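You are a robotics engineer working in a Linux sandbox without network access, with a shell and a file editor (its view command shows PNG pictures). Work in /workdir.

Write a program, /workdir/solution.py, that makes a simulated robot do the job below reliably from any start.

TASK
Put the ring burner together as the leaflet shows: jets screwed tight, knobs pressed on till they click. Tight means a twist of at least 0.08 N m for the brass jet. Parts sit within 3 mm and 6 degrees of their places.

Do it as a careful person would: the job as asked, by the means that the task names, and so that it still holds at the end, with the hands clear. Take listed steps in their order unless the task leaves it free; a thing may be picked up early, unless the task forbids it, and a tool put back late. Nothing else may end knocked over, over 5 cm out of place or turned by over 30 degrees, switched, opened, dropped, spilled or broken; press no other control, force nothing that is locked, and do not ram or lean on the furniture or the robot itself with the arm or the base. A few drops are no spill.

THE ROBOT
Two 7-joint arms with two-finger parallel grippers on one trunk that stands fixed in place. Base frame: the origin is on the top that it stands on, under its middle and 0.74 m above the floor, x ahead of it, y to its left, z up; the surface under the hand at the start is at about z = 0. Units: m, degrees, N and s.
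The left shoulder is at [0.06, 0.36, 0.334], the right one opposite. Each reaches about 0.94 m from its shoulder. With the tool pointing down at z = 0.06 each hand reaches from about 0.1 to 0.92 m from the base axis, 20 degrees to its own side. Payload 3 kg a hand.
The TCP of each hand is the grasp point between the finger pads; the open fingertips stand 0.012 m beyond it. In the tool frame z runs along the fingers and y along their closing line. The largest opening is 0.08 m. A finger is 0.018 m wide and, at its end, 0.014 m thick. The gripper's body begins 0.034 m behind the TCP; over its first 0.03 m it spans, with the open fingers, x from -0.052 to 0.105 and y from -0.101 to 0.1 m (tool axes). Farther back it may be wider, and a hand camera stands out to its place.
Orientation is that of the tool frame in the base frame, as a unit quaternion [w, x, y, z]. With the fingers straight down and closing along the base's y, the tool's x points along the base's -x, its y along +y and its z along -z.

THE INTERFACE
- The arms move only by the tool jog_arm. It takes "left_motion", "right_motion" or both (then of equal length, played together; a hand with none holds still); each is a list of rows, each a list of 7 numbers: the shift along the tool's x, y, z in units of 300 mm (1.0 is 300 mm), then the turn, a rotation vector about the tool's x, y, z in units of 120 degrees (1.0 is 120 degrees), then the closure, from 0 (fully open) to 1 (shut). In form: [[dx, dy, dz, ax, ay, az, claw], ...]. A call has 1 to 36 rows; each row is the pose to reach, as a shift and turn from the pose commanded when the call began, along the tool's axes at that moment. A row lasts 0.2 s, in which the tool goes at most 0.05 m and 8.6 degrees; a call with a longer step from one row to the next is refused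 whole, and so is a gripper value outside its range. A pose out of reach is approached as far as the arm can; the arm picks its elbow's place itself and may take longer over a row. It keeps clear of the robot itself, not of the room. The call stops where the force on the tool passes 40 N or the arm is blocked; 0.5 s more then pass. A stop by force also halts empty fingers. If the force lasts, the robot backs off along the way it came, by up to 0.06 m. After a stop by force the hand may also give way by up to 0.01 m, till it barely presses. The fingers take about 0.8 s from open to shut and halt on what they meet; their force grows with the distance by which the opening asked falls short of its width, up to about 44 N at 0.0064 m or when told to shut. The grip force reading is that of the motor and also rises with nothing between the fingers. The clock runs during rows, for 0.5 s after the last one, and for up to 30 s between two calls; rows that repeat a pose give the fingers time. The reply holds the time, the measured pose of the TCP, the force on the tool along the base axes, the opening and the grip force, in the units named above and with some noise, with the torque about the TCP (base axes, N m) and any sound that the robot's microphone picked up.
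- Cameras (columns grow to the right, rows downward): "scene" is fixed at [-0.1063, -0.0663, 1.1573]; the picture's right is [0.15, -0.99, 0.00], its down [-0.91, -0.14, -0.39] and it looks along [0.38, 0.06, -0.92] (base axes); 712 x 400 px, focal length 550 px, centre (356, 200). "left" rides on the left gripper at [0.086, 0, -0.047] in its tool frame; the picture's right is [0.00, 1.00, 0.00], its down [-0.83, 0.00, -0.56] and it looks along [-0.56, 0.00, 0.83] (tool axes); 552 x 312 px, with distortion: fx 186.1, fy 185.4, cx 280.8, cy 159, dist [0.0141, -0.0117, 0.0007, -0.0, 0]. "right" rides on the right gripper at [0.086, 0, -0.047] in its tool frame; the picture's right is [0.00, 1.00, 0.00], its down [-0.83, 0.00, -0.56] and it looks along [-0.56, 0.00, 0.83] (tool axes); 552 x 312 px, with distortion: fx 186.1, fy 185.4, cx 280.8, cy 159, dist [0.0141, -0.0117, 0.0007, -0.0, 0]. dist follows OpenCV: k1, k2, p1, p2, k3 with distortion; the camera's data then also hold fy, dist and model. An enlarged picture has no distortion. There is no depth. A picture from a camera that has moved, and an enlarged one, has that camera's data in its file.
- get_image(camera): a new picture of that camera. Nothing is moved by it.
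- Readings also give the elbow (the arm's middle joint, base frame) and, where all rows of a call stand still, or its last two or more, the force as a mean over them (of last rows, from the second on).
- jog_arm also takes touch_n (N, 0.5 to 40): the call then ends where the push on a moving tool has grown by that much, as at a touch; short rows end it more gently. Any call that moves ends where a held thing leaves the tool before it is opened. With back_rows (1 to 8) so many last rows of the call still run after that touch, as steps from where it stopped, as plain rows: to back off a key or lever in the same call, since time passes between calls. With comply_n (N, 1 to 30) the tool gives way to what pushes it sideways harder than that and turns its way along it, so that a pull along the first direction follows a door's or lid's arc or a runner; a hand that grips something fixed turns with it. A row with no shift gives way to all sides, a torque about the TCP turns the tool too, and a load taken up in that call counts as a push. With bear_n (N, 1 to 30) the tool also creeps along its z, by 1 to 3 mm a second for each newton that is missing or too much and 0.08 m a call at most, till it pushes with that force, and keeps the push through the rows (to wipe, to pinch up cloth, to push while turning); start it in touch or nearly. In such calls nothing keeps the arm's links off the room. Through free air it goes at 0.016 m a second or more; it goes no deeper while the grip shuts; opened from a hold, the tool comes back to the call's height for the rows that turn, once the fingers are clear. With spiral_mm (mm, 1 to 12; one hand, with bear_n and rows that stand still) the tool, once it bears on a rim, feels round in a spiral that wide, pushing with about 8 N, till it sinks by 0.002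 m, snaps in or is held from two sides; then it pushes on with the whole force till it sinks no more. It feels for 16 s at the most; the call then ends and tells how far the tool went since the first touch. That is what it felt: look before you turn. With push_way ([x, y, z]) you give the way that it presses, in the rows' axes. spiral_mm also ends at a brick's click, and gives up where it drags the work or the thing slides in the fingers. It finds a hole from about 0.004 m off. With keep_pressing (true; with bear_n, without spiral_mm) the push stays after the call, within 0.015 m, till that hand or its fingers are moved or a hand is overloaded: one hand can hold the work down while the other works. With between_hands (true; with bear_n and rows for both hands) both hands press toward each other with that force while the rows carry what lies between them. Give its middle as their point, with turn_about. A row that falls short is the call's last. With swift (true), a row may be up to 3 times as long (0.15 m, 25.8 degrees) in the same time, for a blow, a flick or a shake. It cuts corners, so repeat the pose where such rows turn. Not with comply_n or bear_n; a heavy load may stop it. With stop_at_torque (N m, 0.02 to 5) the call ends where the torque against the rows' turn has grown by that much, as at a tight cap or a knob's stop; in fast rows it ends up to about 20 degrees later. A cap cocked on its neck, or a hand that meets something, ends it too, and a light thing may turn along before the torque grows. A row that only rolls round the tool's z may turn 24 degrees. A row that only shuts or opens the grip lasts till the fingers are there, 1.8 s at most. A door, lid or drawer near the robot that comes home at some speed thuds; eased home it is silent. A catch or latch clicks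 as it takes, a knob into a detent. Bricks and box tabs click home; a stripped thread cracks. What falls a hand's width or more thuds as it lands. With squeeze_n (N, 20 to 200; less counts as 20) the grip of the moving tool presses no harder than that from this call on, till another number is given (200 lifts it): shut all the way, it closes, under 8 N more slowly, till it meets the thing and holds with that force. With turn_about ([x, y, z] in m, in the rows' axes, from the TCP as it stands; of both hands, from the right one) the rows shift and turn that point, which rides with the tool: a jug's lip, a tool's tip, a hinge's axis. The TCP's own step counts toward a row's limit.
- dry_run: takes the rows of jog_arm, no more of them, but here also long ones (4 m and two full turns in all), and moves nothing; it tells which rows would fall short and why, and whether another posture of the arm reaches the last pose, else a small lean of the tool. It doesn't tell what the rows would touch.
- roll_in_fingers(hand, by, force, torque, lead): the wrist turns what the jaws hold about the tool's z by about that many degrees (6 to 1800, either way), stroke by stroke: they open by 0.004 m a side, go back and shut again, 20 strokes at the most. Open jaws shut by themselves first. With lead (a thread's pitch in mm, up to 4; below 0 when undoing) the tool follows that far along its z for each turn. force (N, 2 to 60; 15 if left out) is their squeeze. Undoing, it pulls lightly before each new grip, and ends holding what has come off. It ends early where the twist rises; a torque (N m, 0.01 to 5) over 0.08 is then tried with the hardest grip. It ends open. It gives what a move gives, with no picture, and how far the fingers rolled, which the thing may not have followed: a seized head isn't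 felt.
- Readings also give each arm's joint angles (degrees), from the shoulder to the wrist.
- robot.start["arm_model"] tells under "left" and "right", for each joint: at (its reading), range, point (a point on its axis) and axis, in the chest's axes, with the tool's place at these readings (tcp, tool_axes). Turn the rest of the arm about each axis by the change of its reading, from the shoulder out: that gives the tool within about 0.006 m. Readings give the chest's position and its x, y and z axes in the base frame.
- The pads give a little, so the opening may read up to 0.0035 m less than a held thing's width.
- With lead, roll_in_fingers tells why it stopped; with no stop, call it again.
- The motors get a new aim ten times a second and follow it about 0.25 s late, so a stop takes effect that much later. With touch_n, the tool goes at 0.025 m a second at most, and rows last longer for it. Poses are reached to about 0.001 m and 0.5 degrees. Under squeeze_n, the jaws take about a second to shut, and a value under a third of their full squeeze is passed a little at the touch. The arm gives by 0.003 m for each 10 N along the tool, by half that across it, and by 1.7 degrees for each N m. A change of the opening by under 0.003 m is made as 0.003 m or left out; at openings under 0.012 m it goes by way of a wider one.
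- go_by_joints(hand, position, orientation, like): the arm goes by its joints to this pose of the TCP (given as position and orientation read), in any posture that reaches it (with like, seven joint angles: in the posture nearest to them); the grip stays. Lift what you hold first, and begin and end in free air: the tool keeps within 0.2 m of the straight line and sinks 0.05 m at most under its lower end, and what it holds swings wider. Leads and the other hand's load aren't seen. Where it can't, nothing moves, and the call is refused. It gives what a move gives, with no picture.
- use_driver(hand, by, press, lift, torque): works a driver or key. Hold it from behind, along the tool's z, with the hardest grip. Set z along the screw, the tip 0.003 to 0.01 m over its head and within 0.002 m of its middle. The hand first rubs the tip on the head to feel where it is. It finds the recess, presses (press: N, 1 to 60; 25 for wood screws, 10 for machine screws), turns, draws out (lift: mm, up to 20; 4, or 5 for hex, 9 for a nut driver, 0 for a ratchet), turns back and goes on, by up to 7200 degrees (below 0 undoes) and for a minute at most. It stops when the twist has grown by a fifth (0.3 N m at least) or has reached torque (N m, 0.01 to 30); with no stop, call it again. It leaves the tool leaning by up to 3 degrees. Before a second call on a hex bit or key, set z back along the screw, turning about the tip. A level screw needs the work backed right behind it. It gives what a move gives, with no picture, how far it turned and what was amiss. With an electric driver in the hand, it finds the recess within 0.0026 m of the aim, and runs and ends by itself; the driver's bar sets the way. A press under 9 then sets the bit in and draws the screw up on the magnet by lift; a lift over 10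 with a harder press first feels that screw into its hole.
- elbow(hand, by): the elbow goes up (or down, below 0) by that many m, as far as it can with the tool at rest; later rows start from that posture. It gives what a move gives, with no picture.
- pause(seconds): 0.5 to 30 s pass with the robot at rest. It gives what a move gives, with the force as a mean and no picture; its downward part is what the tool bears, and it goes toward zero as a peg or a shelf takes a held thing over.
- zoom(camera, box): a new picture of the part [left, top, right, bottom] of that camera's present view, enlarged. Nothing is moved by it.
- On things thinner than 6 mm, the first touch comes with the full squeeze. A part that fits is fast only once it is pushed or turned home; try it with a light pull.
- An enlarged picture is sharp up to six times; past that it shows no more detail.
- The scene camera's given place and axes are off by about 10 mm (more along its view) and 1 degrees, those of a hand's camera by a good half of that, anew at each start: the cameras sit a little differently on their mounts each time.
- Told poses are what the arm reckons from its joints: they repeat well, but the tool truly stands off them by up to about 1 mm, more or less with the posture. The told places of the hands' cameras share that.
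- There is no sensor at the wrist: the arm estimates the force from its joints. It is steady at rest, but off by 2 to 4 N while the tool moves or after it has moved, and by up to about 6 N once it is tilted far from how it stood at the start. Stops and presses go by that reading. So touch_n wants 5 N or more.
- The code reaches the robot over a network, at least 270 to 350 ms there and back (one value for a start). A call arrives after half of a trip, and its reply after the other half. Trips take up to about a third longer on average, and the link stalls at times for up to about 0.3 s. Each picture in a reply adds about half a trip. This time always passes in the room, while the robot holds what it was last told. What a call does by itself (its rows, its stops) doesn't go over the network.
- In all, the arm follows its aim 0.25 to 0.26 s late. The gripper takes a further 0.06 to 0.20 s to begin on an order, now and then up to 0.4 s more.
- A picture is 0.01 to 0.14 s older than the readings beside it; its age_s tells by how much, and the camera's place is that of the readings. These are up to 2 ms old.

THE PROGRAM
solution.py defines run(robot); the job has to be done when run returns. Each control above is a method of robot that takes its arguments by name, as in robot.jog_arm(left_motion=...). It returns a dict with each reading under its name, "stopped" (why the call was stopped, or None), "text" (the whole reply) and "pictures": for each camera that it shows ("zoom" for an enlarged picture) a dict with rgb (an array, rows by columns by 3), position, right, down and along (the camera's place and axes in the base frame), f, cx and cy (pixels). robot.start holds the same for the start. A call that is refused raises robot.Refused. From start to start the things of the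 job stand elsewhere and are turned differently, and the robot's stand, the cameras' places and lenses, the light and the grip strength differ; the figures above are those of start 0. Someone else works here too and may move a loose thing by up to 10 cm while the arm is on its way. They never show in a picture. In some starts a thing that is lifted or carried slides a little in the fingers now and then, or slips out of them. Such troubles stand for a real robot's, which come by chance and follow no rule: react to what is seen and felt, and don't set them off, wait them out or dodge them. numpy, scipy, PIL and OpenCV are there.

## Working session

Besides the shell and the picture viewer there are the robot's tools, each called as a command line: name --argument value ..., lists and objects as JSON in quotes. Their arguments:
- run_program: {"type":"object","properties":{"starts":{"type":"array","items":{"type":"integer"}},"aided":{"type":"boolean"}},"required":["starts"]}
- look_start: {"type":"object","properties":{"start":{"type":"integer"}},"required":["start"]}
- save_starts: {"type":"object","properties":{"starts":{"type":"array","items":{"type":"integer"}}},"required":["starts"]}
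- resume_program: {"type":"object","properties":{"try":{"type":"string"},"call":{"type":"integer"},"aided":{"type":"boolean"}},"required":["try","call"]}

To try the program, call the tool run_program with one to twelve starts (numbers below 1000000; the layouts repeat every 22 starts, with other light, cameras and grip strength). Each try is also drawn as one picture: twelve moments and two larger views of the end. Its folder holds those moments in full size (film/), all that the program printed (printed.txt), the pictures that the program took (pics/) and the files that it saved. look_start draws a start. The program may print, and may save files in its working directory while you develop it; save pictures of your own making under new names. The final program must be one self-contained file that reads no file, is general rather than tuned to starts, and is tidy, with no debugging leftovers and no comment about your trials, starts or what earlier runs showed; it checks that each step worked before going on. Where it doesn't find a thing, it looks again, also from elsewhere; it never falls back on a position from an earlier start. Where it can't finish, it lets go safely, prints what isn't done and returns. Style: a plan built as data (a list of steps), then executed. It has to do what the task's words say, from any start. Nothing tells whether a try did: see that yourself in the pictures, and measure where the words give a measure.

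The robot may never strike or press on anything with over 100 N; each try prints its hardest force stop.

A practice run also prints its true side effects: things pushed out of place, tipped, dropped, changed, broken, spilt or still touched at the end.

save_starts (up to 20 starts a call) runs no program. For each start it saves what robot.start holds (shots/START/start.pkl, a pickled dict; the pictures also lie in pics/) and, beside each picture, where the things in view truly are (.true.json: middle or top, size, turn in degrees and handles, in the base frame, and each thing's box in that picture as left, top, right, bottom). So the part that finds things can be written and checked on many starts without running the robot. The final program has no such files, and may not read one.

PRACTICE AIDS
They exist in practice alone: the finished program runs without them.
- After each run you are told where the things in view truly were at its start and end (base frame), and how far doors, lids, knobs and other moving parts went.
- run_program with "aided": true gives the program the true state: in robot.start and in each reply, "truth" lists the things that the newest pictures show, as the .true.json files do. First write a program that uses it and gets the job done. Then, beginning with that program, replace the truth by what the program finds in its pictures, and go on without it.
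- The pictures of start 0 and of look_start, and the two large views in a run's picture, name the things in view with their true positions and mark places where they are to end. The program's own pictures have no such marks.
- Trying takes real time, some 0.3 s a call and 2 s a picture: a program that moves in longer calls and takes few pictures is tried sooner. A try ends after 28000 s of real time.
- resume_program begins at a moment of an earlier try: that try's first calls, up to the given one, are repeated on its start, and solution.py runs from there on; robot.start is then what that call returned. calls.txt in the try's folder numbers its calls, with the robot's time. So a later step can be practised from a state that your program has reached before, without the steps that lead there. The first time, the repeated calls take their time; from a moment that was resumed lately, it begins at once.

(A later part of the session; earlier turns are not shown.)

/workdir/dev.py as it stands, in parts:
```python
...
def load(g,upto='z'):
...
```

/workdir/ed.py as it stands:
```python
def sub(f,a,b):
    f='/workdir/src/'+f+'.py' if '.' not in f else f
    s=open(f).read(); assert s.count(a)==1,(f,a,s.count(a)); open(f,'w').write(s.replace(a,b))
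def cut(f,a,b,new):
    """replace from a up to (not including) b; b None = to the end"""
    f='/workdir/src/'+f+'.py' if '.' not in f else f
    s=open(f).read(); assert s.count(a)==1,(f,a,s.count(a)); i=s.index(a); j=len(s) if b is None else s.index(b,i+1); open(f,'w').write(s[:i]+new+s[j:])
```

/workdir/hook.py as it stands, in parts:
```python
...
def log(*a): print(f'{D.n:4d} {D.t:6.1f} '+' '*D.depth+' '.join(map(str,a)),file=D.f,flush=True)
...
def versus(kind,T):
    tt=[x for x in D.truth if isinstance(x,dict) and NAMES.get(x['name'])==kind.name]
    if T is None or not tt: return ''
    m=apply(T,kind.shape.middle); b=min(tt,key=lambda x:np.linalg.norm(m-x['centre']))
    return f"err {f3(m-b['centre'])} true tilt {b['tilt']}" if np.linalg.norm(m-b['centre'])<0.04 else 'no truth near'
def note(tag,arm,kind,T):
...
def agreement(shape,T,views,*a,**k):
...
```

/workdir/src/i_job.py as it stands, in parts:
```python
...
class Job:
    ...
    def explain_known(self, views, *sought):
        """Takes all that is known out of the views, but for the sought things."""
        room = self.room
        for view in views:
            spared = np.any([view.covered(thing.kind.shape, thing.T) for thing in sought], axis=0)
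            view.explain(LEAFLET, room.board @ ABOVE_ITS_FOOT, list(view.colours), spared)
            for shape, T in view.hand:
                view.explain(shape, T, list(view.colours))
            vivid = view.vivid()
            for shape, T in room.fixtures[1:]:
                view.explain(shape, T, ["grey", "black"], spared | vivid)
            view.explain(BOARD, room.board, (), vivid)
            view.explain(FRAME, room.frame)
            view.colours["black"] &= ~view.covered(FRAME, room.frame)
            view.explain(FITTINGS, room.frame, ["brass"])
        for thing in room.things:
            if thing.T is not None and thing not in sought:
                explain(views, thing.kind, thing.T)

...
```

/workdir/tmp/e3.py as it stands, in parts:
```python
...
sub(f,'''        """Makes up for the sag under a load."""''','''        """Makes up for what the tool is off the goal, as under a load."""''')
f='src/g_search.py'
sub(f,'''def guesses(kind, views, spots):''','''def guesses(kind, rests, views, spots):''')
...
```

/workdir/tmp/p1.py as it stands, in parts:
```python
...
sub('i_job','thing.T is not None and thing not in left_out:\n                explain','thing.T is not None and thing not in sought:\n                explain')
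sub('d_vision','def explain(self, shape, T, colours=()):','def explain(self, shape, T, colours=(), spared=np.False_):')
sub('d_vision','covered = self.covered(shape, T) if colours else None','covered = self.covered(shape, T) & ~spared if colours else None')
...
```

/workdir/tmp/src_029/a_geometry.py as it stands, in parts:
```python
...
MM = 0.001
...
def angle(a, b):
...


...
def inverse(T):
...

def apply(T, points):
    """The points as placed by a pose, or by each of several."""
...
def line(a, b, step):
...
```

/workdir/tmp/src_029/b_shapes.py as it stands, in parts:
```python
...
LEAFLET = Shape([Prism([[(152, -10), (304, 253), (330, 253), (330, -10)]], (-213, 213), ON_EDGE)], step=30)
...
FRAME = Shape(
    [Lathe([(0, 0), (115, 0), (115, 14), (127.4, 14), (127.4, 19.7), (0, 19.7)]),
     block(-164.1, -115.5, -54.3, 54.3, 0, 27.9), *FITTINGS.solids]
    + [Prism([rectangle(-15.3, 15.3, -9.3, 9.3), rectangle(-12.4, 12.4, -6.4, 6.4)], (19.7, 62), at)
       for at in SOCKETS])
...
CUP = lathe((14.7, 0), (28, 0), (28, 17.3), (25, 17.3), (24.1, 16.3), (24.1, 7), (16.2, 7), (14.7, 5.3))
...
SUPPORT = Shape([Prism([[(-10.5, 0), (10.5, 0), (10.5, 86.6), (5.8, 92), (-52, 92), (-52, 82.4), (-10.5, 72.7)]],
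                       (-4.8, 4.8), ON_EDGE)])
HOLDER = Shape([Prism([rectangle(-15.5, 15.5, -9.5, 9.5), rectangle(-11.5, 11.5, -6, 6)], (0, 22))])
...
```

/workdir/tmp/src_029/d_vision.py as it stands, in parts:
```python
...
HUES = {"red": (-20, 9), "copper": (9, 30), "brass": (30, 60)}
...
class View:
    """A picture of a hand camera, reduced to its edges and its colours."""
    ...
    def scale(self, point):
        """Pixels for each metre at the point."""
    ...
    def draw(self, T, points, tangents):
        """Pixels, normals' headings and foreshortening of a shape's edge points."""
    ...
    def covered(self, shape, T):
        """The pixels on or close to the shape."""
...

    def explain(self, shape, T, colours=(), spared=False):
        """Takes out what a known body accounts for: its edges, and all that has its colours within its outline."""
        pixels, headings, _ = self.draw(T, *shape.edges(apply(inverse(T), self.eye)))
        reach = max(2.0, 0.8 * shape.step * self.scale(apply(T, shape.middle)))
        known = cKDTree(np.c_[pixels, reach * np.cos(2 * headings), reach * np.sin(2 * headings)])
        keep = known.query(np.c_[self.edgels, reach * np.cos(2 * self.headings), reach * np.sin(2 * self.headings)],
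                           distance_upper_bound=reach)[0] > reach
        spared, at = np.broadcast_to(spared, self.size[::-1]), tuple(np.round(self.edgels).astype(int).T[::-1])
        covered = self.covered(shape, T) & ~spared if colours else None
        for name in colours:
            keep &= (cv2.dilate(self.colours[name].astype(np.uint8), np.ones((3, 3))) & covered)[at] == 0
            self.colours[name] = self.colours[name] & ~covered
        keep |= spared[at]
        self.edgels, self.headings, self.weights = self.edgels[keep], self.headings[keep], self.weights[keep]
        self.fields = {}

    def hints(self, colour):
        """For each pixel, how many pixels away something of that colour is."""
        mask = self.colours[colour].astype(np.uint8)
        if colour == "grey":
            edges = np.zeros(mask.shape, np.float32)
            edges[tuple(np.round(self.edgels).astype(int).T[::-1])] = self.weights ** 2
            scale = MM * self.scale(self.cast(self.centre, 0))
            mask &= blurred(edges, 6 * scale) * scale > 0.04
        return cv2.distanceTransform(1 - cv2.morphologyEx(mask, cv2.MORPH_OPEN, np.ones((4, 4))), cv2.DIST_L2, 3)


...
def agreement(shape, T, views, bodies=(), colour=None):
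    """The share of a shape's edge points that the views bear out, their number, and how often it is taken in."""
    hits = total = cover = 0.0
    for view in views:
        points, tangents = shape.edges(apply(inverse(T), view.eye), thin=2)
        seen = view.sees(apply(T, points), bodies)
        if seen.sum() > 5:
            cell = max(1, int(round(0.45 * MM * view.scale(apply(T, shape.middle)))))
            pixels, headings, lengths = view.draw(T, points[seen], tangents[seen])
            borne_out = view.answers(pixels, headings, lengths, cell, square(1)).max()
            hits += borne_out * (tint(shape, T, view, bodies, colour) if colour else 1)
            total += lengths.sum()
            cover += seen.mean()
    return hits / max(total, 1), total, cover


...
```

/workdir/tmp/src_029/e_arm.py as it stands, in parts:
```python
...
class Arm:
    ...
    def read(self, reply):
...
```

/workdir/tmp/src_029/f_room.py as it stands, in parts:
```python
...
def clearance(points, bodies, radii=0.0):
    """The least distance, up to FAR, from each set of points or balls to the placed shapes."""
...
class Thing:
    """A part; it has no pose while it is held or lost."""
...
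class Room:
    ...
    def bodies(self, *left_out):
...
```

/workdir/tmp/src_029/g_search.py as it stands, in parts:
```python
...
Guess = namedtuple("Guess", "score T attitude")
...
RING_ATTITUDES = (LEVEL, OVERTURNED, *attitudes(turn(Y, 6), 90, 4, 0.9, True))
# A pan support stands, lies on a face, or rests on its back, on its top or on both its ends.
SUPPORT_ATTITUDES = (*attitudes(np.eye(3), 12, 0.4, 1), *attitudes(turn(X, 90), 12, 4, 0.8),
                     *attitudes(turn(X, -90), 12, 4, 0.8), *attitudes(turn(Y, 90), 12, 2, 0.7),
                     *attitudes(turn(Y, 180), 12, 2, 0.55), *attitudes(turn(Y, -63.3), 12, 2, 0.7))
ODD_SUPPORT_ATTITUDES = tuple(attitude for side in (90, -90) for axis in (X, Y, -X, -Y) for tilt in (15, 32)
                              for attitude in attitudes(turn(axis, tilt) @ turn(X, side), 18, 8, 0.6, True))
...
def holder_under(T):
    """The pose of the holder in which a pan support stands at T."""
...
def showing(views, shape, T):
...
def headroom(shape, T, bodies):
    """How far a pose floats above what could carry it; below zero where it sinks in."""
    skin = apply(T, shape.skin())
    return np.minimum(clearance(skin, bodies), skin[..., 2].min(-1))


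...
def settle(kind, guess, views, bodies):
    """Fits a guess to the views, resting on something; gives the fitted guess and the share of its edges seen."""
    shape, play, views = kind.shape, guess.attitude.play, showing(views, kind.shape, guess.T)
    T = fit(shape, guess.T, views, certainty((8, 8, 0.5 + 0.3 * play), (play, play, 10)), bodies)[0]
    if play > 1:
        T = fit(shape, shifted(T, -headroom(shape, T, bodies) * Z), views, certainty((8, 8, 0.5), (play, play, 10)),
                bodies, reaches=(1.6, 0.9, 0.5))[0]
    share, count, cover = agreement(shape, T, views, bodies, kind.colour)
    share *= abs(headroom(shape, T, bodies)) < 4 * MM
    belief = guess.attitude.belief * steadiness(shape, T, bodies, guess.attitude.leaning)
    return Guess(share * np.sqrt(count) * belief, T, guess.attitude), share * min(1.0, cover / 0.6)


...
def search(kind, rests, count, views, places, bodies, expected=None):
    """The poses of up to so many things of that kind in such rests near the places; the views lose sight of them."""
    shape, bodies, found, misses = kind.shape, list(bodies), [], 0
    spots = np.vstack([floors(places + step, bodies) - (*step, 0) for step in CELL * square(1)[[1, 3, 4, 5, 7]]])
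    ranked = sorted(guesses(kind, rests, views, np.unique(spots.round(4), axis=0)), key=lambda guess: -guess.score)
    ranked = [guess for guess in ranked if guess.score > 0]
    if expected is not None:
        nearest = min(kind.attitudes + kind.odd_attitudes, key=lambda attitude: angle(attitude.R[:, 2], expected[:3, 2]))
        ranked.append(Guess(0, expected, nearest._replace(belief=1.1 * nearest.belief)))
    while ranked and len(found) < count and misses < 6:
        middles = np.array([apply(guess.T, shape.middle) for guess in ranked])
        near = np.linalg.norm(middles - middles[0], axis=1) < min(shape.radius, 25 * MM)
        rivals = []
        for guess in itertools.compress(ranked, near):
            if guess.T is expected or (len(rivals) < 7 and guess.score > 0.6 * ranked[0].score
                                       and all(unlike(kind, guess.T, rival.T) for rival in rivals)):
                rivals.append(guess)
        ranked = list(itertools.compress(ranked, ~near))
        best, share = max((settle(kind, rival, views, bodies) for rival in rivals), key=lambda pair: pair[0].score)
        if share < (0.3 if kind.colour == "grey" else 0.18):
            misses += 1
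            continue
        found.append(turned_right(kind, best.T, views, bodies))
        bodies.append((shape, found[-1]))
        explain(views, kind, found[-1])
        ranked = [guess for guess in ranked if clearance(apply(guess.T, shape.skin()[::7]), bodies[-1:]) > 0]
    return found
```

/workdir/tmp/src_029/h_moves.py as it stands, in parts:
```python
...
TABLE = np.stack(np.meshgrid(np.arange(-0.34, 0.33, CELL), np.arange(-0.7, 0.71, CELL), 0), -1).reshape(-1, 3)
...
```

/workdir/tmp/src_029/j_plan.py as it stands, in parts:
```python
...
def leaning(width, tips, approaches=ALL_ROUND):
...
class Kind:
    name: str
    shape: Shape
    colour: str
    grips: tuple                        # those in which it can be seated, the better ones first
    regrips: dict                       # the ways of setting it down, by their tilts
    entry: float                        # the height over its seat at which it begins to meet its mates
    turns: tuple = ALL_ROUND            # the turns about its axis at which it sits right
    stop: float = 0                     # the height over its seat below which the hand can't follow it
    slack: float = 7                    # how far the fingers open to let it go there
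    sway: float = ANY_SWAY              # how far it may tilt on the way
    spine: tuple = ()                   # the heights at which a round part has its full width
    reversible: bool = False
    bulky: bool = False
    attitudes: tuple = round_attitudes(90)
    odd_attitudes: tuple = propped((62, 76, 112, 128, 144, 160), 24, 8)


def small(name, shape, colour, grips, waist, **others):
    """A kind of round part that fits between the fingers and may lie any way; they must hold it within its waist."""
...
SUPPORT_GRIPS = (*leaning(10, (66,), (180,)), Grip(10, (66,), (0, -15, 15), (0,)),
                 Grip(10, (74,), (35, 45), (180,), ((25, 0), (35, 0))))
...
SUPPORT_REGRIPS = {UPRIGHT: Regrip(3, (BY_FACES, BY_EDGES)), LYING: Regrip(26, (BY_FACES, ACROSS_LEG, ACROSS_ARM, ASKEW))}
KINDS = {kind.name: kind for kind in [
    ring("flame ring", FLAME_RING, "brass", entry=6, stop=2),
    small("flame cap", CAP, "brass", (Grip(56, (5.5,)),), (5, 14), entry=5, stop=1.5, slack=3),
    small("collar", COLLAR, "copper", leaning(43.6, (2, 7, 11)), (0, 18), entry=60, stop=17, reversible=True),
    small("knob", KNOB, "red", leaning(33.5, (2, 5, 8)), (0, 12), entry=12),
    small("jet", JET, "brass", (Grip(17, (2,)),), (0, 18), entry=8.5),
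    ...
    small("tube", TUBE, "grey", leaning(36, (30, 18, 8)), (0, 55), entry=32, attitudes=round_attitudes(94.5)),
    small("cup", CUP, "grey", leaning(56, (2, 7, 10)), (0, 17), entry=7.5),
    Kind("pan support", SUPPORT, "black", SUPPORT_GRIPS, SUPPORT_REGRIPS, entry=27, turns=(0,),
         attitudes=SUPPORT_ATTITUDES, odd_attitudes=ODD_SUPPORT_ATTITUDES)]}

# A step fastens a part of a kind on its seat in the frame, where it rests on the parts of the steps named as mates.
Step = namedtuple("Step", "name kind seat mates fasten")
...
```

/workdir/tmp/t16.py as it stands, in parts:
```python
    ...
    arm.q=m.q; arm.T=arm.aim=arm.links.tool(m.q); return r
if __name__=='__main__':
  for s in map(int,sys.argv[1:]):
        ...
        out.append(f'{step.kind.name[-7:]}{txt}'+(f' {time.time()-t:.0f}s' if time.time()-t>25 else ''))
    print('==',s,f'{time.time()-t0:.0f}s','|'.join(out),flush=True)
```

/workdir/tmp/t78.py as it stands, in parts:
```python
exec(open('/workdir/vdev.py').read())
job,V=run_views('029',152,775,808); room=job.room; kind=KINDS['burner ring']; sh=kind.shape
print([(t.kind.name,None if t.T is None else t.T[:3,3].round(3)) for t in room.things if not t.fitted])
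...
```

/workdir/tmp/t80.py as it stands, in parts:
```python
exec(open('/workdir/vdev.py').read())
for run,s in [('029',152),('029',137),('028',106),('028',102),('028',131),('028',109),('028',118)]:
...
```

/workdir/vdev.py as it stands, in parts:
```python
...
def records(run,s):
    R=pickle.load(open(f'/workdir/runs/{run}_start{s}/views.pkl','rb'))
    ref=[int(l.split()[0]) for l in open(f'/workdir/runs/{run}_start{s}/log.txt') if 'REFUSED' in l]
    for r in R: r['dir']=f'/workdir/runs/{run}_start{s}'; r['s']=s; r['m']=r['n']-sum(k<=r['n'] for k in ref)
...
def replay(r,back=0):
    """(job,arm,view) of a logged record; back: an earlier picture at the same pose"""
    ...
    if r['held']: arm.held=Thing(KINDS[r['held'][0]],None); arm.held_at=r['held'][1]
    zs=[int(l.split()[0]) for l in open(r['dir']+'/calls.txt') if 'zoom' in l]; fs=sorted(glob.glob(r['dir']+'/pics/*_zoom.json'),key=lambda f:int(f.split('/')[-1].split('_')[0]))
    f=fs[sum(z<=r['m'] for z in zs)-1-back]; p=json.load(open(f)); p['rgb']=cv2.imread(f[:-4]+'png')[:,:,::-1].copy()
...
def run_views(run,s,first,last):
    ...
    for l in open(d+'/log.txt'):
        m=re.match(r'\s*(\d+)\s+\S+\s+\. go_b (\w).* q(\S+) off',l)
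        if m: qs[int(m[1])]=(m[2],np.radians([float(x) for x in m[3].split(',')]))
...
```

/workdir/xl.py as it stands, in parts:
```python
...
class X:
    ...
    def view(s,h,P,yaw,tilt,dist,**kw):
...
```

```bash
cd /workdir; export OMP_NUM_THREADS=1 OPENBLAS_NUM_THREADS=1; PYTHONPATH=. python - <<'EOF'
from ed import *
sub('g_search','''    """How far a pose floats above what could carry it; below zero where it sinks in."""
    skin = apply(T, shape.skin())
    return np.minimum(clearance(skin, bodies), skin[..., 2].min(-1))
''','''    """How far a pose floats above what could carry it; below zero where it sinks in. The leaflet would give way."""
    skin = apply(T, shape.skin())
    return np.minimum(clearance(skin, [body for body in bodies if body[0] is not LEAFLET]), skin[..., 2].min(-1))
''')
sub('i_job','''            view.explain(FRAME, room.frame)
            view.colours["black"] &= ~view.covered(FRAME, room.frame)
''','''            for shape, T, colour in [(FRAME, room.frame, "black")] + [(HOLDER, T, "grey") for T in room.holders]:
                view.explain(shape, T)
                view.colours[colour] &= ~view.covered(shape, T)
''')
EOF
sed -n 1,200p hook.py | grep -n "spot\|rec(" | head; cat > tmp/t81.py <<'EOF'
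exec(open('/workdir/vdev.py').read())
out=[]
for a in sys.argv[1:]:
    run,s=a.split(':'); s=int(s)
    L={int(l.split()[0]):l for l in open(f'/workdir/runs/{run}_start{s}/log.txt') if '= spot' in l}
    for r in records(run,s):
        if r['tag']!='spot' or r['pose'] is None or KINDS[r['kind']].colour!='grey': continue
        job,arm,v=replay(r); room=job.room; kind=KINDS[r['kind']]
        th=min((t for t in room.things if t.kind is kind and t.T is not None),key=lambda t:np.linalg.norm(t.T[:3,3]-r['pose'][:3,3]))
        job.explain_known([v],th); sh,c,cov=agreement(kind.shape,r['pose'],[v],room.bodies(th),'grey')
        print(a,r['n'],kind.name.replace(' ','_'),'FALSE' if 'no truth' in L[r['n']] else 'true',round(sh,2),round(c),round(cov,2),round(angle(r['pose'][:3,2],Z)),flush=True)
EOF
(python tmp/t81.py 029:134 029:135 029:139 029:141 029:144 029:145 029:149 029:151 > tmp/o1.txt &  python tmp/t81.py 028:{58,102,99,121,109,131,82,111,118,106,120,114} 029:132 029:152 > tmp/o2.txt; wait); cat tmp/o1.txt tmp/o2.txt | grep FALSE; cat tmp/o1.txt tmp/o2.txt | grep true | sort -k5 -n | head -20;  cat tmp/o1.txt tmp/o2.txt | grep true | sort -k6 -n | head -8; cat tmp/o?.txt | wc -l
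```

```text
48:def a_spot(r,arm,th): log('= spot',fT(th.T),versus(th.kind,th.T)); note('spot',arm,th.kind,th.T)
53:for n,a in dict(take_stock=None,spot=a_spot,measure_held=a_held,measure_seat=a_seat,grasp=None,let_go=None,set_down=None,bring=None,lower=None,check=a_check,fit_part=None).items(): trace(Job,n,a)
029:134 680 cup FALSE 0.3 36 0.38 90
029:134 685 cup FALSE 0.42 95 0.79 53
029:134 690 cup FALSE 0.81 61 0.73 73
029:134 768 cup FALSE 0.34 63 0.69 89
029:134 781 cup FALSE 0.05 86 1.0 90
029:134 785 cup FALSE 0.0 78 0.93 85
029:134 795 cup FALSE 0.0 47 1.0 90
029:134 804 cup FALSE 0.0 47 1.0 90
029:134 819 cup FALSE 0.01 46 1.0 89
029:134 830 cup FALSE 0.33 117 1.0 0
029:134 949 cup FALSE 0.02 86 0.66 85
029:134 954 cup FALSE 0.52 45 1.0 78
029:134 960 cup FALSE 0.4 16 0.4 103
029:134 964 cup FALSE 0.5 74 0.53 94
029:134 968 cup FALSE 0.7 99 1.0 60
029:134 972 cup FALSE 0.57 99 1.0 61
029:134 985 cup FALSE 0.6 99 1.0 59
029:134 991 cup FALSE 0.48 84 0.81 88
029:134 996 cup FALSE 0.68 84 0.83 90
029:134 1001 cup FALSE 0.16 54 0.59 91
029:134 1005 cup FALSE 0.32 85 1.0 91
029:134 1010 cup FALSE 0.7 99 1.0 90
029:134 1016 cup FALSE 0.13 90 0.84 89
029:134 1022 cup FALSE 0.55 86 0.87 91
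029:134 1028 cup FALSE 0.54 73 0.65 87
029:134 1033 cup FALSE 0.1 61 0.62 91
029:134 1042 cup FALSE 0.24 54 1.0 93
029:134 1046 cup FALSE 0.34 103 0.89 94
029:134 1048 cup FALSE 0.37 116 1.0 91
029:134 1056 cup FALSE 0.52 84 0.88 95
029:134 1063 cup FALSE 0.04 85 0.76 89
029:134 1068 cup FALSE 0.37 76 0.84 84
029:134 1079 cup FALSE 0.6 58 0.62 93
029:134 1086 cup FALSE 0.27 70 0.83 41
029:134 1096 cup FALSE 0.36 109 0.84 83
029:134 1100 cup FALSE 0.6 30 0.63 88
029:134 1105 cup FALSE 0.62 72 0.79 87
029:134 1110 cup FALSE 0.16 74 0.57 81
029:134 1114 cup FALSE 0.31 111 0.91 91
029:134 1118 cup FALSE 0.62 99 1.0 45
029:141 525 tube true 0.31 177 0.92 0
029:152 762 burner_ring true 0.31 390 0.95 1
029:135 763 tube true 0.32 204 1.0 89
029:135 896 tube true 0.32 199 1.0 92
029:141 601 tube true 0.32 186 1.0 93
029:152 763 burner_ring true 0.33 392 0.95 1
029:152 764 burner_ring true 0.33 391 0.95 1
028:120 483 burner_ring true 0.34 376 0.92 1
029:141 555 tube true 0.34 182 1.0 96
029:149 740 tube true 0.34 121 0.96 94
029:141 716 tube true 0.36 230 1.0 0
029:149 736 tube true 0.37 134 1.0 86
028:111 410 burner_ring true 0.38 370 0.9 1
029:135 455 tube true 0.38 235 1.0 0
029:141 561 tube true 0.39 115 1.0 100
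029:141 649 tube true 0.39 180 1.0 93
028:111 409 burner_ring true 0.4 371 0.9 1
028:120 313 tube true 0.4 202 1.0 1
029:141 562 tube true 0.4 115 1.0 99
029:149 750 tube true 0.4 179 1.0 75
029:135 626 tube true 0.65 113 1.0 94
029:135 627 tube true 0.64 113 1.0 94
029:149 745 tube true 0.42 113 0.94 106
029:141 561 tube true 0.39 115 1.0 100
029:141 562 tube true 0.4 115 1.0 99
029:141 581 tube true 0.44 116 1.0 93
029:149 746 tube true 0.52 118 1.0 73
029:135 848 tube true 0.46 120 1.0 93
206
```

```bash
cd /workdir; export OMP_NUM_THREADS=1 OPENBLAS_NUM_THREADS=1; ./vw 029 134:954,968,972,996,1010,1022,1056,1105,1118; grep -c . tmp/o1.txt; grep true tmp/o?.txt | grep cup | sort -k5 -n | head -5;  grep true tmp/o?.txt | grep cup | sort -k6 -n | head -5
```

```text
118
tmp/o1.txt:029:144 711 cup true 0.46 271 1.0 0
tmp/o1.txt:029:144 759 cup true 0.49 272 1.0 0
tmp/o1.txt:029:141 955 cup true 0.53 271 1.0 1
tmp/o2.txt:028:114 492 cup true 0.53 274 1.0 0
tmp/o1.txt:029:141 907 cup true 0.57 270 1.0 1
tmp/o1.txt:029:134 632 cup true 0.67 268 1.0 0
tmp/o2.txt:028:106 449 cup true 0.67 268 1.0 0
tmp/o1.txt:029:134 583 cup true 0.69 269 1.0 0
tmp/o1.txt:029:145 617 cup true 0.71 269 1.0 0
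tmp/o2.txt:028:131 446 cup true 0.57 269 1.0 0
```

View /workdir/tmp/v.png

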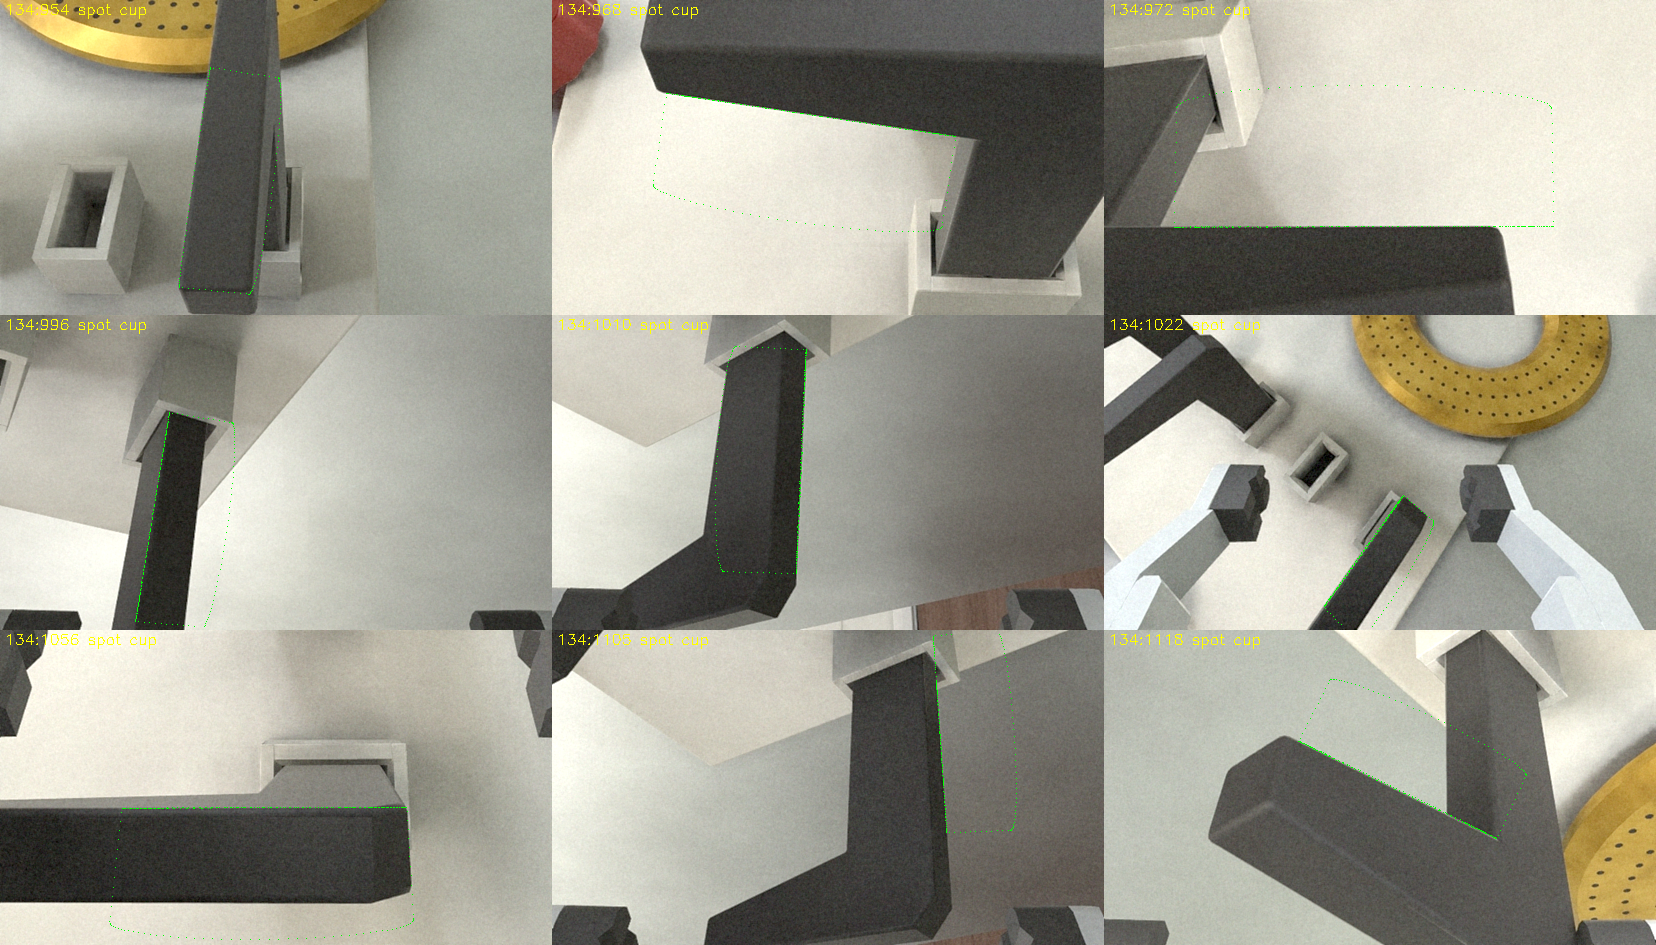

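```bash
cd /workdir; export OMP_NUM_THREADS=1 OPENBLAS_NUM_THREADS=1; PYTHONPATH=. python - <<'EOF'
from ed import *
sub('d_vision','''            cell = max(1, int(round(0.45 * MM * view.scale(apply(T, shape.middle)))))
            pixels, headings, lengths = view.draw(T, points[seen], tangents[seen])
''','''            scale = view.scale(apply(T, shape.middle))
            pixels, headings, lengths = view.draw(T, points[seen], tangents[seen])
            lengths /= np.maximum((cdist(pixels, pixels) < 0.7 * shape.step * scale) @ lengths, 1)
            cell = max(1, int(round(0.45 * MM * scale)))
''')
sub('d_vision','''    """The share of a shape's edge points that the views bear out, their number, and how often it is taken in."""
''','''    """The share of a shape's edge points that the views bear out, their number, and how often it is taken in.

    Edges that fall together in a picture count as one."""
''')
sub('j_plan','''    small("cup", CUP, "grey", leaning(56, (2, 7, 10)), (0, 17), entry=7.5),
    Kind("pan support", SUPPORT, "black", SUPPORT_GRIPS, SUPPORT_REGRIPS, entry=27, turns=(0,),
         attitudes=SUPPORT_ATTITUDES, odd_attitudes=ODD_SUPPORT_ATTITUDES)]}
''','''    Kind("pan support", SUPPORT, "black", SUPPORT_GRIPS, SUPPORT_REGRIPS, entry=27, turns=(0,),
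         attitudes=SUPPORT_ATTITUDES, odd_attitudes=ODD_SUPPORT_ATTITUDES),
    small("cup", CUP, "grey", leaning(56, (2, 7, 10)), (0, 17), entry=7.5)]}
''')
EOF
cat > tmp/t82.py <<'EOF'
# phantom test: first survey of a run, then ask for one more of each kind
exec(open('/workdir/vdev.py').read())
def first_survey(run,s,n=24):
    R=records(run,s); d=R[0]['dir']; job,_,_=replay(R[0]); room=job.room
    for a in room.arms: a.mount=[x for x in R if x['hand']==a.name][0]['mount']; a.held=None
    zs=[int(l.split()[0]) for l in open(d+'/calls.txt') if 'zoom' in l]
    fs=sorted(glob.glob(d+'/pics/*_zoom.json'),key=lambda f:int(f.split('/')[-1].split('_')[0])); qs={}
    for l in open(d+'/log.txt'):
        m=re.match(r'\s*(\d+)\s+\S+\s+\. go_b (\w).* q(\S+) off',l)
        if m: qs[int(m[1])]=(m[2],np.radians([float(x) for x in m[3].split(',')]))
    V=[]
    for k,f in list(zip(zs,fs))[:n]:
        h,q=qs[max(j for j in qs if j<k)]; a=room.arms[h=='r']; a.q=q*a.links.signs; a.gap=0.08
        p=json.load(open(f)); p['rgb']=cv2.imread(f[:-4]+'png')[:,:,::-1].copy(); v=View(p,a); v.rgb=p['rgb']; v.n=k; V.append(v)
    return job,V
if __name__=='__main__':
  _settle=settle; last=[]
  def settle(*a):
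    r=_settle(*a); last.append(r); return r
  def share_of(kind,T): return max(r[1] for r in last if np.linalg.norm(apply(r[0].T,kind.shape.middle)-apply(T,kind.shape.middle))<0.004)
  for a in sys.argv[1:]:
    run,s=a.split(':'); s=int(s); job,V=first_survey(run,s); room=job.room; old=room.things; room.things=[]; room.holders=[]
    job.explain_known(V); need=Counter(st.kind for st in job.plan.values()); places=apply(room.board, TABLE)[:, :2]; line=[]; t0=time.time()
    for kind in KINDS.values():
        last.clear(); F=search(kind,kind.attitudes,need[kind],V,places,room.bodies()); room.things+=[Thing(kind,T) for T in F]
        far=[min(np.linalg.norm(apply(T,kind.shape.middle)-apply(o.T,kind.shape.middle)) for o in old if o.kind is kind) for T in F]
        line.append(f"{kind.name[:7]} {min([share_of(kind,T) for T in F],default=0):.2f}"+('' if len(F)==need[kind] else ' MISSING')+(f' MOVED{max(far)*1000:.0f}' if far and max(far)>0.005 else ''))
        if kind.shape is SUPPORT:
            room.holders=[holder_under(T) for T in F]
    print(a,s%22,'; '.join(line),f'{time.time()-t0:.0f}s',flush=True); line=[]
    job.explain_known(V); explain=lambda *a: None
    for nm in 'tube','cup','burner ring','pan support','jet','collar':
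        kind=KINDS[nm]; last.clear(); F=search(kind,kind.attitudes+kind.odd_attitudes*(nm in('tube','cup')),1,V,places,room.bodies()); b=max(last,key=lambda r:r[1],default=None)
        if b: line.append(f"{nm[:7]} {b[1]:.2f}"+(f" PHANTOM {(apply(F[0],kind.shape.middle)*1000).round()} t{angle(F[0][:3,2],Z):.0f}" if F else ''))
    del explain; dev.load(globals()); _settle=settle
    def settle(*a):
        r=_settle(*a); last.append(r); return r
    print('    extra:','; '.join(line),f'{time.time()-t0:.0f}s',flush=True)
EOF
(timeout 560 python tmp/t82.py 029:134 028:58 028:102 028:121 > tmp/o1.txt 2>&1 &  timeout 560 python tmp/t82.py 028:109 028:131 028:111 028:118 > tmp/o2.txt 2>&1; wait); cat tmp/o1.txt tmp/o2.txt
```

```text
Traceback (most recent call last):
  File "/workdir/tmp/t82.py", line 25, in <module>
    last.clear(); F=search(kind,kind.attitudes,need[kind],V,places,room.bodies()); room.things+=[Thing(kind,T) for T in F]
                    ~~~~~~^^^^^^^^^^^^^^^^^^^^^^^^^^^^^^^^^^^^^^^^^^^^^^^^^^^^^^^
  File "/workdir/src/g_search.py", line 151, in search
    ranked = sorted(guesses(kind, rests, views, np.unique(spots.round(4), axis=0)), key=lambda guess: -guess.score)
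  File "/workdir/src/g_search.py", line 73, in guesses
    probes = shape.skin()[::len(shape.skin()) // 40]
             ~~~~~~~~~~^^
  File "/workdir/src/a_geometry.py", line 260, in skin
    self.skins[step] = np.vstack([apply(s.at, s.skin(step)) for s in self.solids])
                                              ~~~~~~^^^^^^
  File "/workdir/src/a_geometry.py", line 187, in skin
    rings = [p for a, b in self.sides() for p in [a, *line(a, b, step)[0][1:]]]
                                                      ~~~~^^^^^^^^^^^^
TypeError: 'list' object is not callable
Traceback (most recent call last):
  File "/workdir/tmp/t82.py", line 25, in <module>
    last.clear(); F=search(kind,kind.attitudes,need[kind],V,places,room.bodies()); room.things+=[Thing(kind,T) for T in F]
                    ~~~~~~^^^^^^^^^^^^^^^^^^^^^^^^^^^^^^^^^^^^^^^^^^^^^^^^^^^^^^^
  File "/workdir/src/g_search.py", line 151, in search
    ranked = sorted(guesses(kind, rests, views, np.unique(spots.round(4), axis=0)), key=lambda guess: -guess.score)
  File "/workdir/src/g_search.py", line 73, in guesses
    probes = shape.skin()[::len(shape.skin()) // 40]
             ~~~~~~~~~~^^
  File "/workdir/src/a_geometry.py", line 260, in skin
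    self.skins[step] = np.vstack([apply(s.at, s.skin(step)) for s in self.solids])
                                              ~~~~~~^^^^^^
  File "/workdir/src/a_geometry.py", line 187, in skin
    rings = [p for a, b in self.sides() for p in [a, *line(a, b, step)[0][1:]]]
                                                      ~~~~^^^^^^^^^^^^
TypeError: 'list' object is not callable
```

```bash
cd /workdir; export OMP_NUM_THREADS=1 OPENBLAS_NUM_THREADS=1; sed -i 's/line=\[\]/txt=[]/g; s/line\.append/txt.append/g; s/join(line)/join(txt)/g' tmp/t82.py; python - <<'EOF'
s=open('/workdir/tmp/t82.py').read()
s=s.replace("job.explain_known(V); explain=lambda *a: None","job.explain_known(V); _explain=explain; explain=lambda *a: None")
s=s.replace("""    del explain; dev.load(globals()); _settle=settle
    def settle(*a):
        r=_settle(*a); last.append(r); return r
""","    explain=_explain\n")
open('/workdir/tmp/t82.py','w').write(s)
EOF
(timeout 560 python tmp/t82.py 029:134 028:58 028:102 028:121 > tmp/o1.txt 2>&1 &  timeout 560 python tmp/t82.py 028:109 028:131 028:111 028:118 > tmp/o2.txt 2>&1; wait); cat tmp/o1.txt tmp/o2.txt
```

```text
029:134 2 flame r 0.65; flame c 0.40; collar 0.63; knob 0.56; jet 0.44; burner  0.54; tube 0.34; pan sup 0.50; cup 0.33 69s
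    extra: tube 0.24; cup 0.53 PHANTOM [306. 479.  29.] t94; burner  0.02; pan sup 0.07; jet 0.00 144s
028:58 14 flame r 0.78; flame c 0.46; collar 0.56; knob 0.52; jet 0.38; burner  0.63; tube 0.44; pan sup 0.51; cup 0.56 63s
    extra: tube 0.22; cup 0.42 PHANTOM [513. -91.  38.] t55; burner  0.03; pan sup 0.08; jet 0.00 136s
028:102 14 flame r 0.74; flame c 0.48; collar 0.66; knob 0.54; jet 0.48; burner  0.53; tube 0.36; pan sup 0.51; cup 0.46 62s
    extra: tube 0.21; cup 0.32 PHANTOM [ 511. -107.   37.] t51; burner  0.02; pan sup 0.04; jet 0.03 132s
028:121 11 flame r 0.68; flame c 0.40; collar 0.64; knob 0.55; jet 0.46; burner  0.54; tube 0.55; pan sup 0.56; cup 0.48 63s
028:109 21 flame r 0.67; flame c 0.44; collar 0.50; knob 0.51; jet 0.35; burner  0.51; tube 0.31; pan sup 0.48; cup 0.42 68s
    extra: tube 0.16; cup 0.49 PHANTOM [ 305. -787.   29.] t65; pan sup 0.05; jet 0.00 140s
028:131 21 flame r 0.63; flame c 0.42; collar 0.53; knob 0.35; jet 0.41; burner  0.49; tube 0.33; pan sup 0.41; cup 0.42 65s
    extra: tube 0.19; cup 0.35 PHANTOM [377. 618.  29.] t68; burner  -0.00; pan sup 0.07; jet 0.01 137s
028:111 1 flame r 0.70; flame c 0.45; collar 0.46; knob 0.46; jet 0.43; burner  0.45; tube 0.39; pan sup 0.47; cup 0.40 63s
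    extra: tube 0.19; cup 0.39; burner  -0.00; pan sup 0.11; jet 0.00 146s
028:118 8 flame r 0.78; flame c 0.46; collar 0.56; knob 0.53; jet 0.32; burner  0.46; tube 0.43; pan sup 0.52; cup 0.43 64s
```

```bash
cd /workdir; diff -r src tmp/src_029 | head -70; export OMP_NUM_THREADS=1 OPENBLAS_NUM_THREADS=1
cat > tmp/t83.py <<'EOF'
# grey kinds: share, count, cover of true finds and of the best phantoms
__name__='x'; exec(open('/workdir/tmp/t82.py').read())
_settle=settle; last=[]
def settle(kind,g,views,bodies):
    r=_settle(kind,g,views,bodies); last.append((r,kind,list(bodies))); return r
def tell(kind,T,V,bodies):
    sh,c,cov=agreement(kind.shape,T,showing(V,kind.shape,T),bodies,kind.colour); return f"{kind.name[:4]} t{angle(T[:3,2],Z):.0f} {sh:.2f} n{c/max(cov,.01):.0f} c{cov:.1f}"
_explain=explain
for a in sys.argv[1:]:
    run,s=a.split(':'); s=int(s); job,V=first_survey(run,s); room=job.room; txt=[]
    for th in [t for t in room.things if t.kind.name in('tube','cup')]:
        W=[copy.copy(v) for v in V] if (copy:=__import__('copy')) else 0
        W=showing(W,th.kind.shape,th.T)
        for v in W: v.colours=dict(v.colours); v.fields={}
        keep=room.things; room.things=[t for t in keep if t is not th]; job.explain_known(W); txt.append(tell(th.kind,th.T,W,room.bodies())); room.things=keep
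    print(a,'TRUE',' | '.join(txt),flush=True); txt=[]
    job.explain_known(V); explain=lambda *a: None; places=apply(room.board, TABLE)[:, :2]
    kind=KINDS['cup']; last.clear(); search(kind,kind.attitudes+kind.odd_attitudes,3,V,places,room.bodies()); explain=_explain
    print('    FALSE',' | '.join(tell(kind,r[0].T,V,b) for r,_,b in sorted(last,key=lambda x:-x[0][1])[:5]),flush=True)
EOF
(timeout 400 python tmp/t83.py 029:134 028:58 028:102 028:106 > tmp/o1.txt 2>&1 &  timeout 400 python tmp/t83.py 028:109 028:131 028:111 029:137 > tmp/o2.txt 2>&1; wait); cat tmp/o1.txt tmp/o2.txt
```

```text
diff -r src/d_vision.py tmp/src_029/d_vision.py
241,243c241
<     """The share of a shape's edge points that the views bear out, their number, and how often it is taken in.
< 
<     Edges that fall together in a picture count as one."""
---
>     """The share of a shape's edge points that the views bear out, their number, and how often it is taken in."""
249c247
<             scale = view.scale(apply(T, shape.middle))
---
>             cell = max(1, int(round(0.45 * MM * view.scale(apply(T, shape.middle)))))
251,252d248
<             lengths /= np.maximum((cdist(pixels, pixels) < 0.7 * shape.step * scale) @ lengths, 1)
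<             cell = max(1, int(round(0.45 * MM * scale)))
diff -r src/g_search.py tmp/src_029/g_search.py
95c95
<     """How far a pose floats above what could carry it; below zero where it sinks in. The leaflet would give way."""
---
>     """How far a pose floats above what could carry it; below zero where it sinks in."""
97c97
<     return np.minimum(clearance(skin, [body for body in bodies if body[0] is not LEAFLET]), skin[..., 2].min(-1))
---
>     return np.minimum(clearance(skin, bodies), skin[..., 2].min(-1))
diff -r src/i_job.py tmp/src_029/i_job.py
70,72c70
<             for shape, T, colour in [(FRAME, room.frame, "black")] + [(HOLDER, T, "grey") for T in room.holders]:
<                 view.explain(shape, T)
<                 view.colours[colour] &= ~view.covered(shape, T)
---
>             view.explain(FRAME, room.frame, ["black"])
diff -r src/j_plan.py tmp/src_029/j_plan.py
76a77
>     small("cup", CUP, "grey", leaning(56, (2, 7, 10)), (0, 17), entry=7.5),
78,79c79
<          attitudes=SUPPORT_ATTITUDES, odd_attitudes=ODD_SUPPORT_ATTITUDES),
<     small("cup", CUP, "grey", leaning(56, (2, 7, 10)), (0, 17), entry=7.5)]}
---
>          attitudes=SUPPORT_ATTITUDES, odd_attitudes=ODD_SUPPORT_ATTITUDES)]}
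029:134 TRUE tube t0 0.51 n219 c2.0 | tube t1 0.46 n229 c2.2 | tube t0 0.35 n223 c1.7 | cup t0 0.33 n267 c4.0
    FALSE cup t94 0.53 n83 c4.0 | cup t86 0.52 n80 c4.0 | cup t47 0.27 n115 c1.4 | cup t109 0.26 n117 c1.5 | cup t110 0.25 n117 c1.6
028:58 TRUE tube t0 0.58 n215 c1.8 | tube t0 0.43 n225 c1.4 | tube t0 0.46 n230 c1.2 | cup t0 0.56 n265 c4.0
    FALSE cup t55 0.42 n94 c2.0 | cup t92 0.39 n56 c4.0 | cup t49 0.25 n110 c2.0 | cup t51 0.25 n106 c1.9 | cup t50 0.24 n113 c1.7
028:102 TRUE tube t0 0.54 n216 c1.8 | tube t0 0.43 n226 c2.0 | tube t0 0.36 n225 c1.4 | cup t0 0.45 n282 c3.3
    FALSE cup t51 0.32 n103 c2.0 | cup t48 0.25 n113 c2.0 | cup t94 0.15 n106 c1.9 | cup t0 0.13 n217 c0.8 | cup t27 0.12 n278 c0.8
028:106 TRUE tube t0 0.52 n191 c4.6 | tube t1 0.55 n208 c3.2 | tube t0 0.37 n218 c1.8 | cup t0 0.33 n256 c1.4
    FALSE cup t90 0.41 n93 c2.3 | cup t58 0.38 n48 c2.0 | cup t50 0.37 n110 c2.0 | cup t114 0.31 n105 c2.0 | cup t114 0.28 n104 c2.0
028:109 TRUE tube t0 0.46 n182 c3.5 | tube t0 0.40 n219 c1.9 | tube t0 0.32 n230 c1.3 | cup t0 0.41 n281 c4.0
    FALSE cup t65 0.49 n82 c2.0 | cup t59 0.48 n60 c1.8 | cup t67 0.47 n59 c2.0 | cup t113 0.34 n117 c1.7 | cup t126 0.29 n90 c1.9
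028:131 TRUE tube t0 0.51 n183 c3.6 | tube t0 0.41 n220 c1.9 | tube t0 0.33 n230 c1.4 | cup t0 0.42 n282 c4.0
    FALSE cup t59 0.53 n62 c1.6 | cup t112 0.36 n116 c1.6 | cup t68 0.35 n47 c2.0 | cup t61 0.35 n80 c1.5 | cup t114 0.31 n104 c1.6
028:111 TRUE tube t1 0.48 n219 c2.0 | tube t0 0.41 n226 c1.4 | tube t0 0.39 n219 c1.4 | cup t0 0.40 n281 c4.0
    FALSE cup t59 0.39 n62 c1.9 | cup t127 0.29 n88 c1.6 | cup t47 0.28 n125 c2.0 | cup t44 0.25 n137 c1.9 | cup t46 0.25 n127 c2.0
029:137 TRUE tube t0 0.50 n214 c3.5 | tube t0 0.58 n225 c1.7 | tube t94 0.46 n136 c1.9 | cup t16 0.41 n236 c2.3
    FALSE cup t116 0.45 n92 c1.6 | cup t57 0.38 n102 c1.8 | cup t113 0.35 n119 c1.4 | cup t66 0.24 n94 c1.4 | cup t50 0.24 n109 c2.0
```

```bash
cd /workdir; export OMP_NUM_THREADS=1 OPENBLAS_NUM_THREADS=1; PYTHONPATH=. python - <<'EOF'
from ed import *
cut('d_vision','''    def explain(self, shape, T, colours=(), spared=False):''','''        self.edgels, self.headings, self.weights = self.edgels[keep]''','''    def explain(self, shape, T, colours=(), spared=False):
        """Takes out what a known body accounts for: its edges, its patches of colour and the marks within them."""
        pixels, headings, _ = self.draw(T, *shape.edges(apply(inverse(T), self.eye)))
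        scale = self.scale(apply(T, shape.middle))
        reach = max(2.0, 0.8 * shape.step * scale)
        known = cKDTree(np.c_[pixels, reach * np.cos(2 * headings), reach * np.sin(2 * headings)])
        keep = known.query(np.c_[self.edgels, reach * np.cos(2 * self.headings), reach * np.sin(2 * self.headings)],
                           distance_upper_bound=reach)[0] > reach
        spared, at = np.broadcast_to(spared, self.size[::-1]), tuple(np.round(self.edgels).astype(int).T[::-1])
        if colours:
            covered, mark = self.covered(shape, T) & ~spared, 2 * int(min(2.5 * MM * scale, 20)) + 3
            patches = np.any([self.colours[name] for name in colours], axis=0).astype(np.uint8)
            within = cv2.erode(cv2.dilate(patches, np.ones((mark, mark))), np.ones((mark + 4, mark + 4)))
            keep &= (within & covered)[at] == 0
            self.colours.update({name: self.colours[name] & ~covered for name in colours})
        keep |= spared[at]
''')
sub('d_vision','''        if colour == "grey":
            edges = np.zeros''','''        if colour not in HUES:
            edges = np.zeros''')
sub('i_job','''            for shape, T, colour in [(FRAME, room.frame, "black")] + [(HOLDER, T, "grey") for T in room.holders]:
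                view.explain(shape, T)
                view.colours[colour] &= ~view.covered(shape, T)
''','''            for shape, T in [(FRAME, room.frame)] + [(HOLDER, T) for T in room.holders]:
                view.explain(shape, T)
            view.colours["black"] |= view.colours["grey"] & view.covered(FRAME, room.frame)
''')
sub('g_search','''gives the fitted guess and the share of its edges seen."""''','''gives the fitted guess and whether they bear it out."""''')
sub('g_search','''    return Guess(share * np.sqrt(count) * belief, T, guess.attitude), share * min(1.0, cover / 0.6)
''','''    plain = share * min(1.0, cover / 0.6) > (0.3 if kind.colour == "grey" else 0.18) and share * count > kind.faintest * cover
    return Guess(share * np.sqrt(count) * belief, T, guess.attitude), plain
''')
sub('g_search','''        best, share = max(''','''        best, plain = max(''')
sub('g_search','''        if share < (0.3 if kind.colour == "grey" else 0.18):
''','''        if not plain:
''')
sub('j_plan','''    reversible: bool = False
''','''    faintest: float = 0                 # how many of its edge points a picture must bear out
    reversible: bool = False
''')
sub('j_plan','''(0, 17), entry=7.5)]}''','''(0, 17), entry=7.5, faintest=52)]}''')
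s=open('tmp/t82.py').read()
s=s.replace("r=_settle(*a); last.append(r); return r","r=_settle(*a); sh,c,cov=agreement(a[0].shape,r[0].T,showing(a[2],a[0].shape,r[0].T),a[3],a[0].colour); last.append((r[0],sh*min(1,cov/0.6)*(r[0].score>0))); return r")
open('tmp/t82.py','w').write(s)
EOF
(timeout 570 python tmp/t82.py 029:134 028:58 028:109 > tmp/o1.txt 2>&1 &
grep -n "take_stock\| ! \|DROPPED" runs/029_start132/log.txt | sed -n 1,40p | cut -c1-120; wait); cat tmp/o1.txt
```

```text
2:   0    0.0  > take_stock
44:  75  108.7  < cpu take_stock 109
102: 113  294.0  DROPPED jet (365.9 -251.6 184.2) t174.4
103: 113  294.0  ! test drop jet
107: 114  294.9  > take_stock
120: 148  331.4  < cpu take_stock 84
175: 185  459.3  DROPPED jet (407.7 -186.0 186.1) t161.6
176: 185  459.3  ! test drop jet
180: 186  460.4  > take_stock
194: 221  500.4  < cpu take_stock 115
485: 417 1139.9  DROPPED tube (200.4 258.1 197.7) t179.1
486: 417 1139.9  ! test drop tube
490: 418 1140.9  > take_stock
505: 454 1184.3  < cpu take_stock 80
510: 454 1184.3  ! the fingers can't get at a tube
513: 454 1184.3  > take_stock
526: 488 1252.5  < cpu take_stock 73
531: 488 1252.5  ! the fingers can't get at a tube
534: 488 1252.5  > take_stock
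557: 556 1396.0  < cpu take_stock 103
562: 556 1396.0  ! the fingers can't get at a tube
565: 556 1396.0  > take_stock
578: 590 1452.0  < cpu take_stock 72
583: 590 1452.0  ! the fingers can't get at a tube
586: 590 1452.0  > take_stock
599: 624 1523.5  < cpu take_stock 89
604: 624 1523.5  ! the fingers can't get at a tube
607: 624 1523.5  > take_stock
620: 658 1595.9  < cpu take_stock 82
625: 658 1595.9  ! the fingers can't get at a tube
628: 658 1595.9  > take_stock
641: 692 1665.0  < cpu take_stock 74
646: 692 1665.0  ! the fingers can't get at a tube
649: 692 1665.0  > take_stock
662: 726 1737.0  < cpu take_stock 85
667: 726 1737.0  ! the fingers can't get at a tube
670: 726 1737.0  > take_stock
683: 760 1809.0  < cpu take_stock 72
688: 760 1809.0  ! the fingers can't get at a tube
691: 760 1809.0  > take_stock
029:134 2 flame r 0.65; flame c 0.40; collar 0.63; knob 0.56; jet 0.44; burner  0.54; tube 0.34; pan sup 0.50; cup 0.33 74s
    extra: tube 0.24; cup 0.53; burner  0.02; pan sup 0.16; jet 0.00 156s
028:58 14 flame r 0.78; flame c 0.46; collar 0.56; knob 0.52; jet 0.38; burner  0.63; tube 0.44; pan sup 0.51; cup 0.56 61s
    extra: tube 0.22; cup 0.53; burner  0.03; pan sup 0.13; jet 0.00 136s
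028:109 21 flame r 0.67; flame c 0.44; collar 0.50; knob 0.51; jet 0.35; burner  0.51; tube 0.31; pan sup 0.48; cup 0.42 73s
    extra: tube 0.16; cup 0.49; pan sup 0.18 PHANTOM [ 389. -205.   56.] t0; jet 0.00 146s
```

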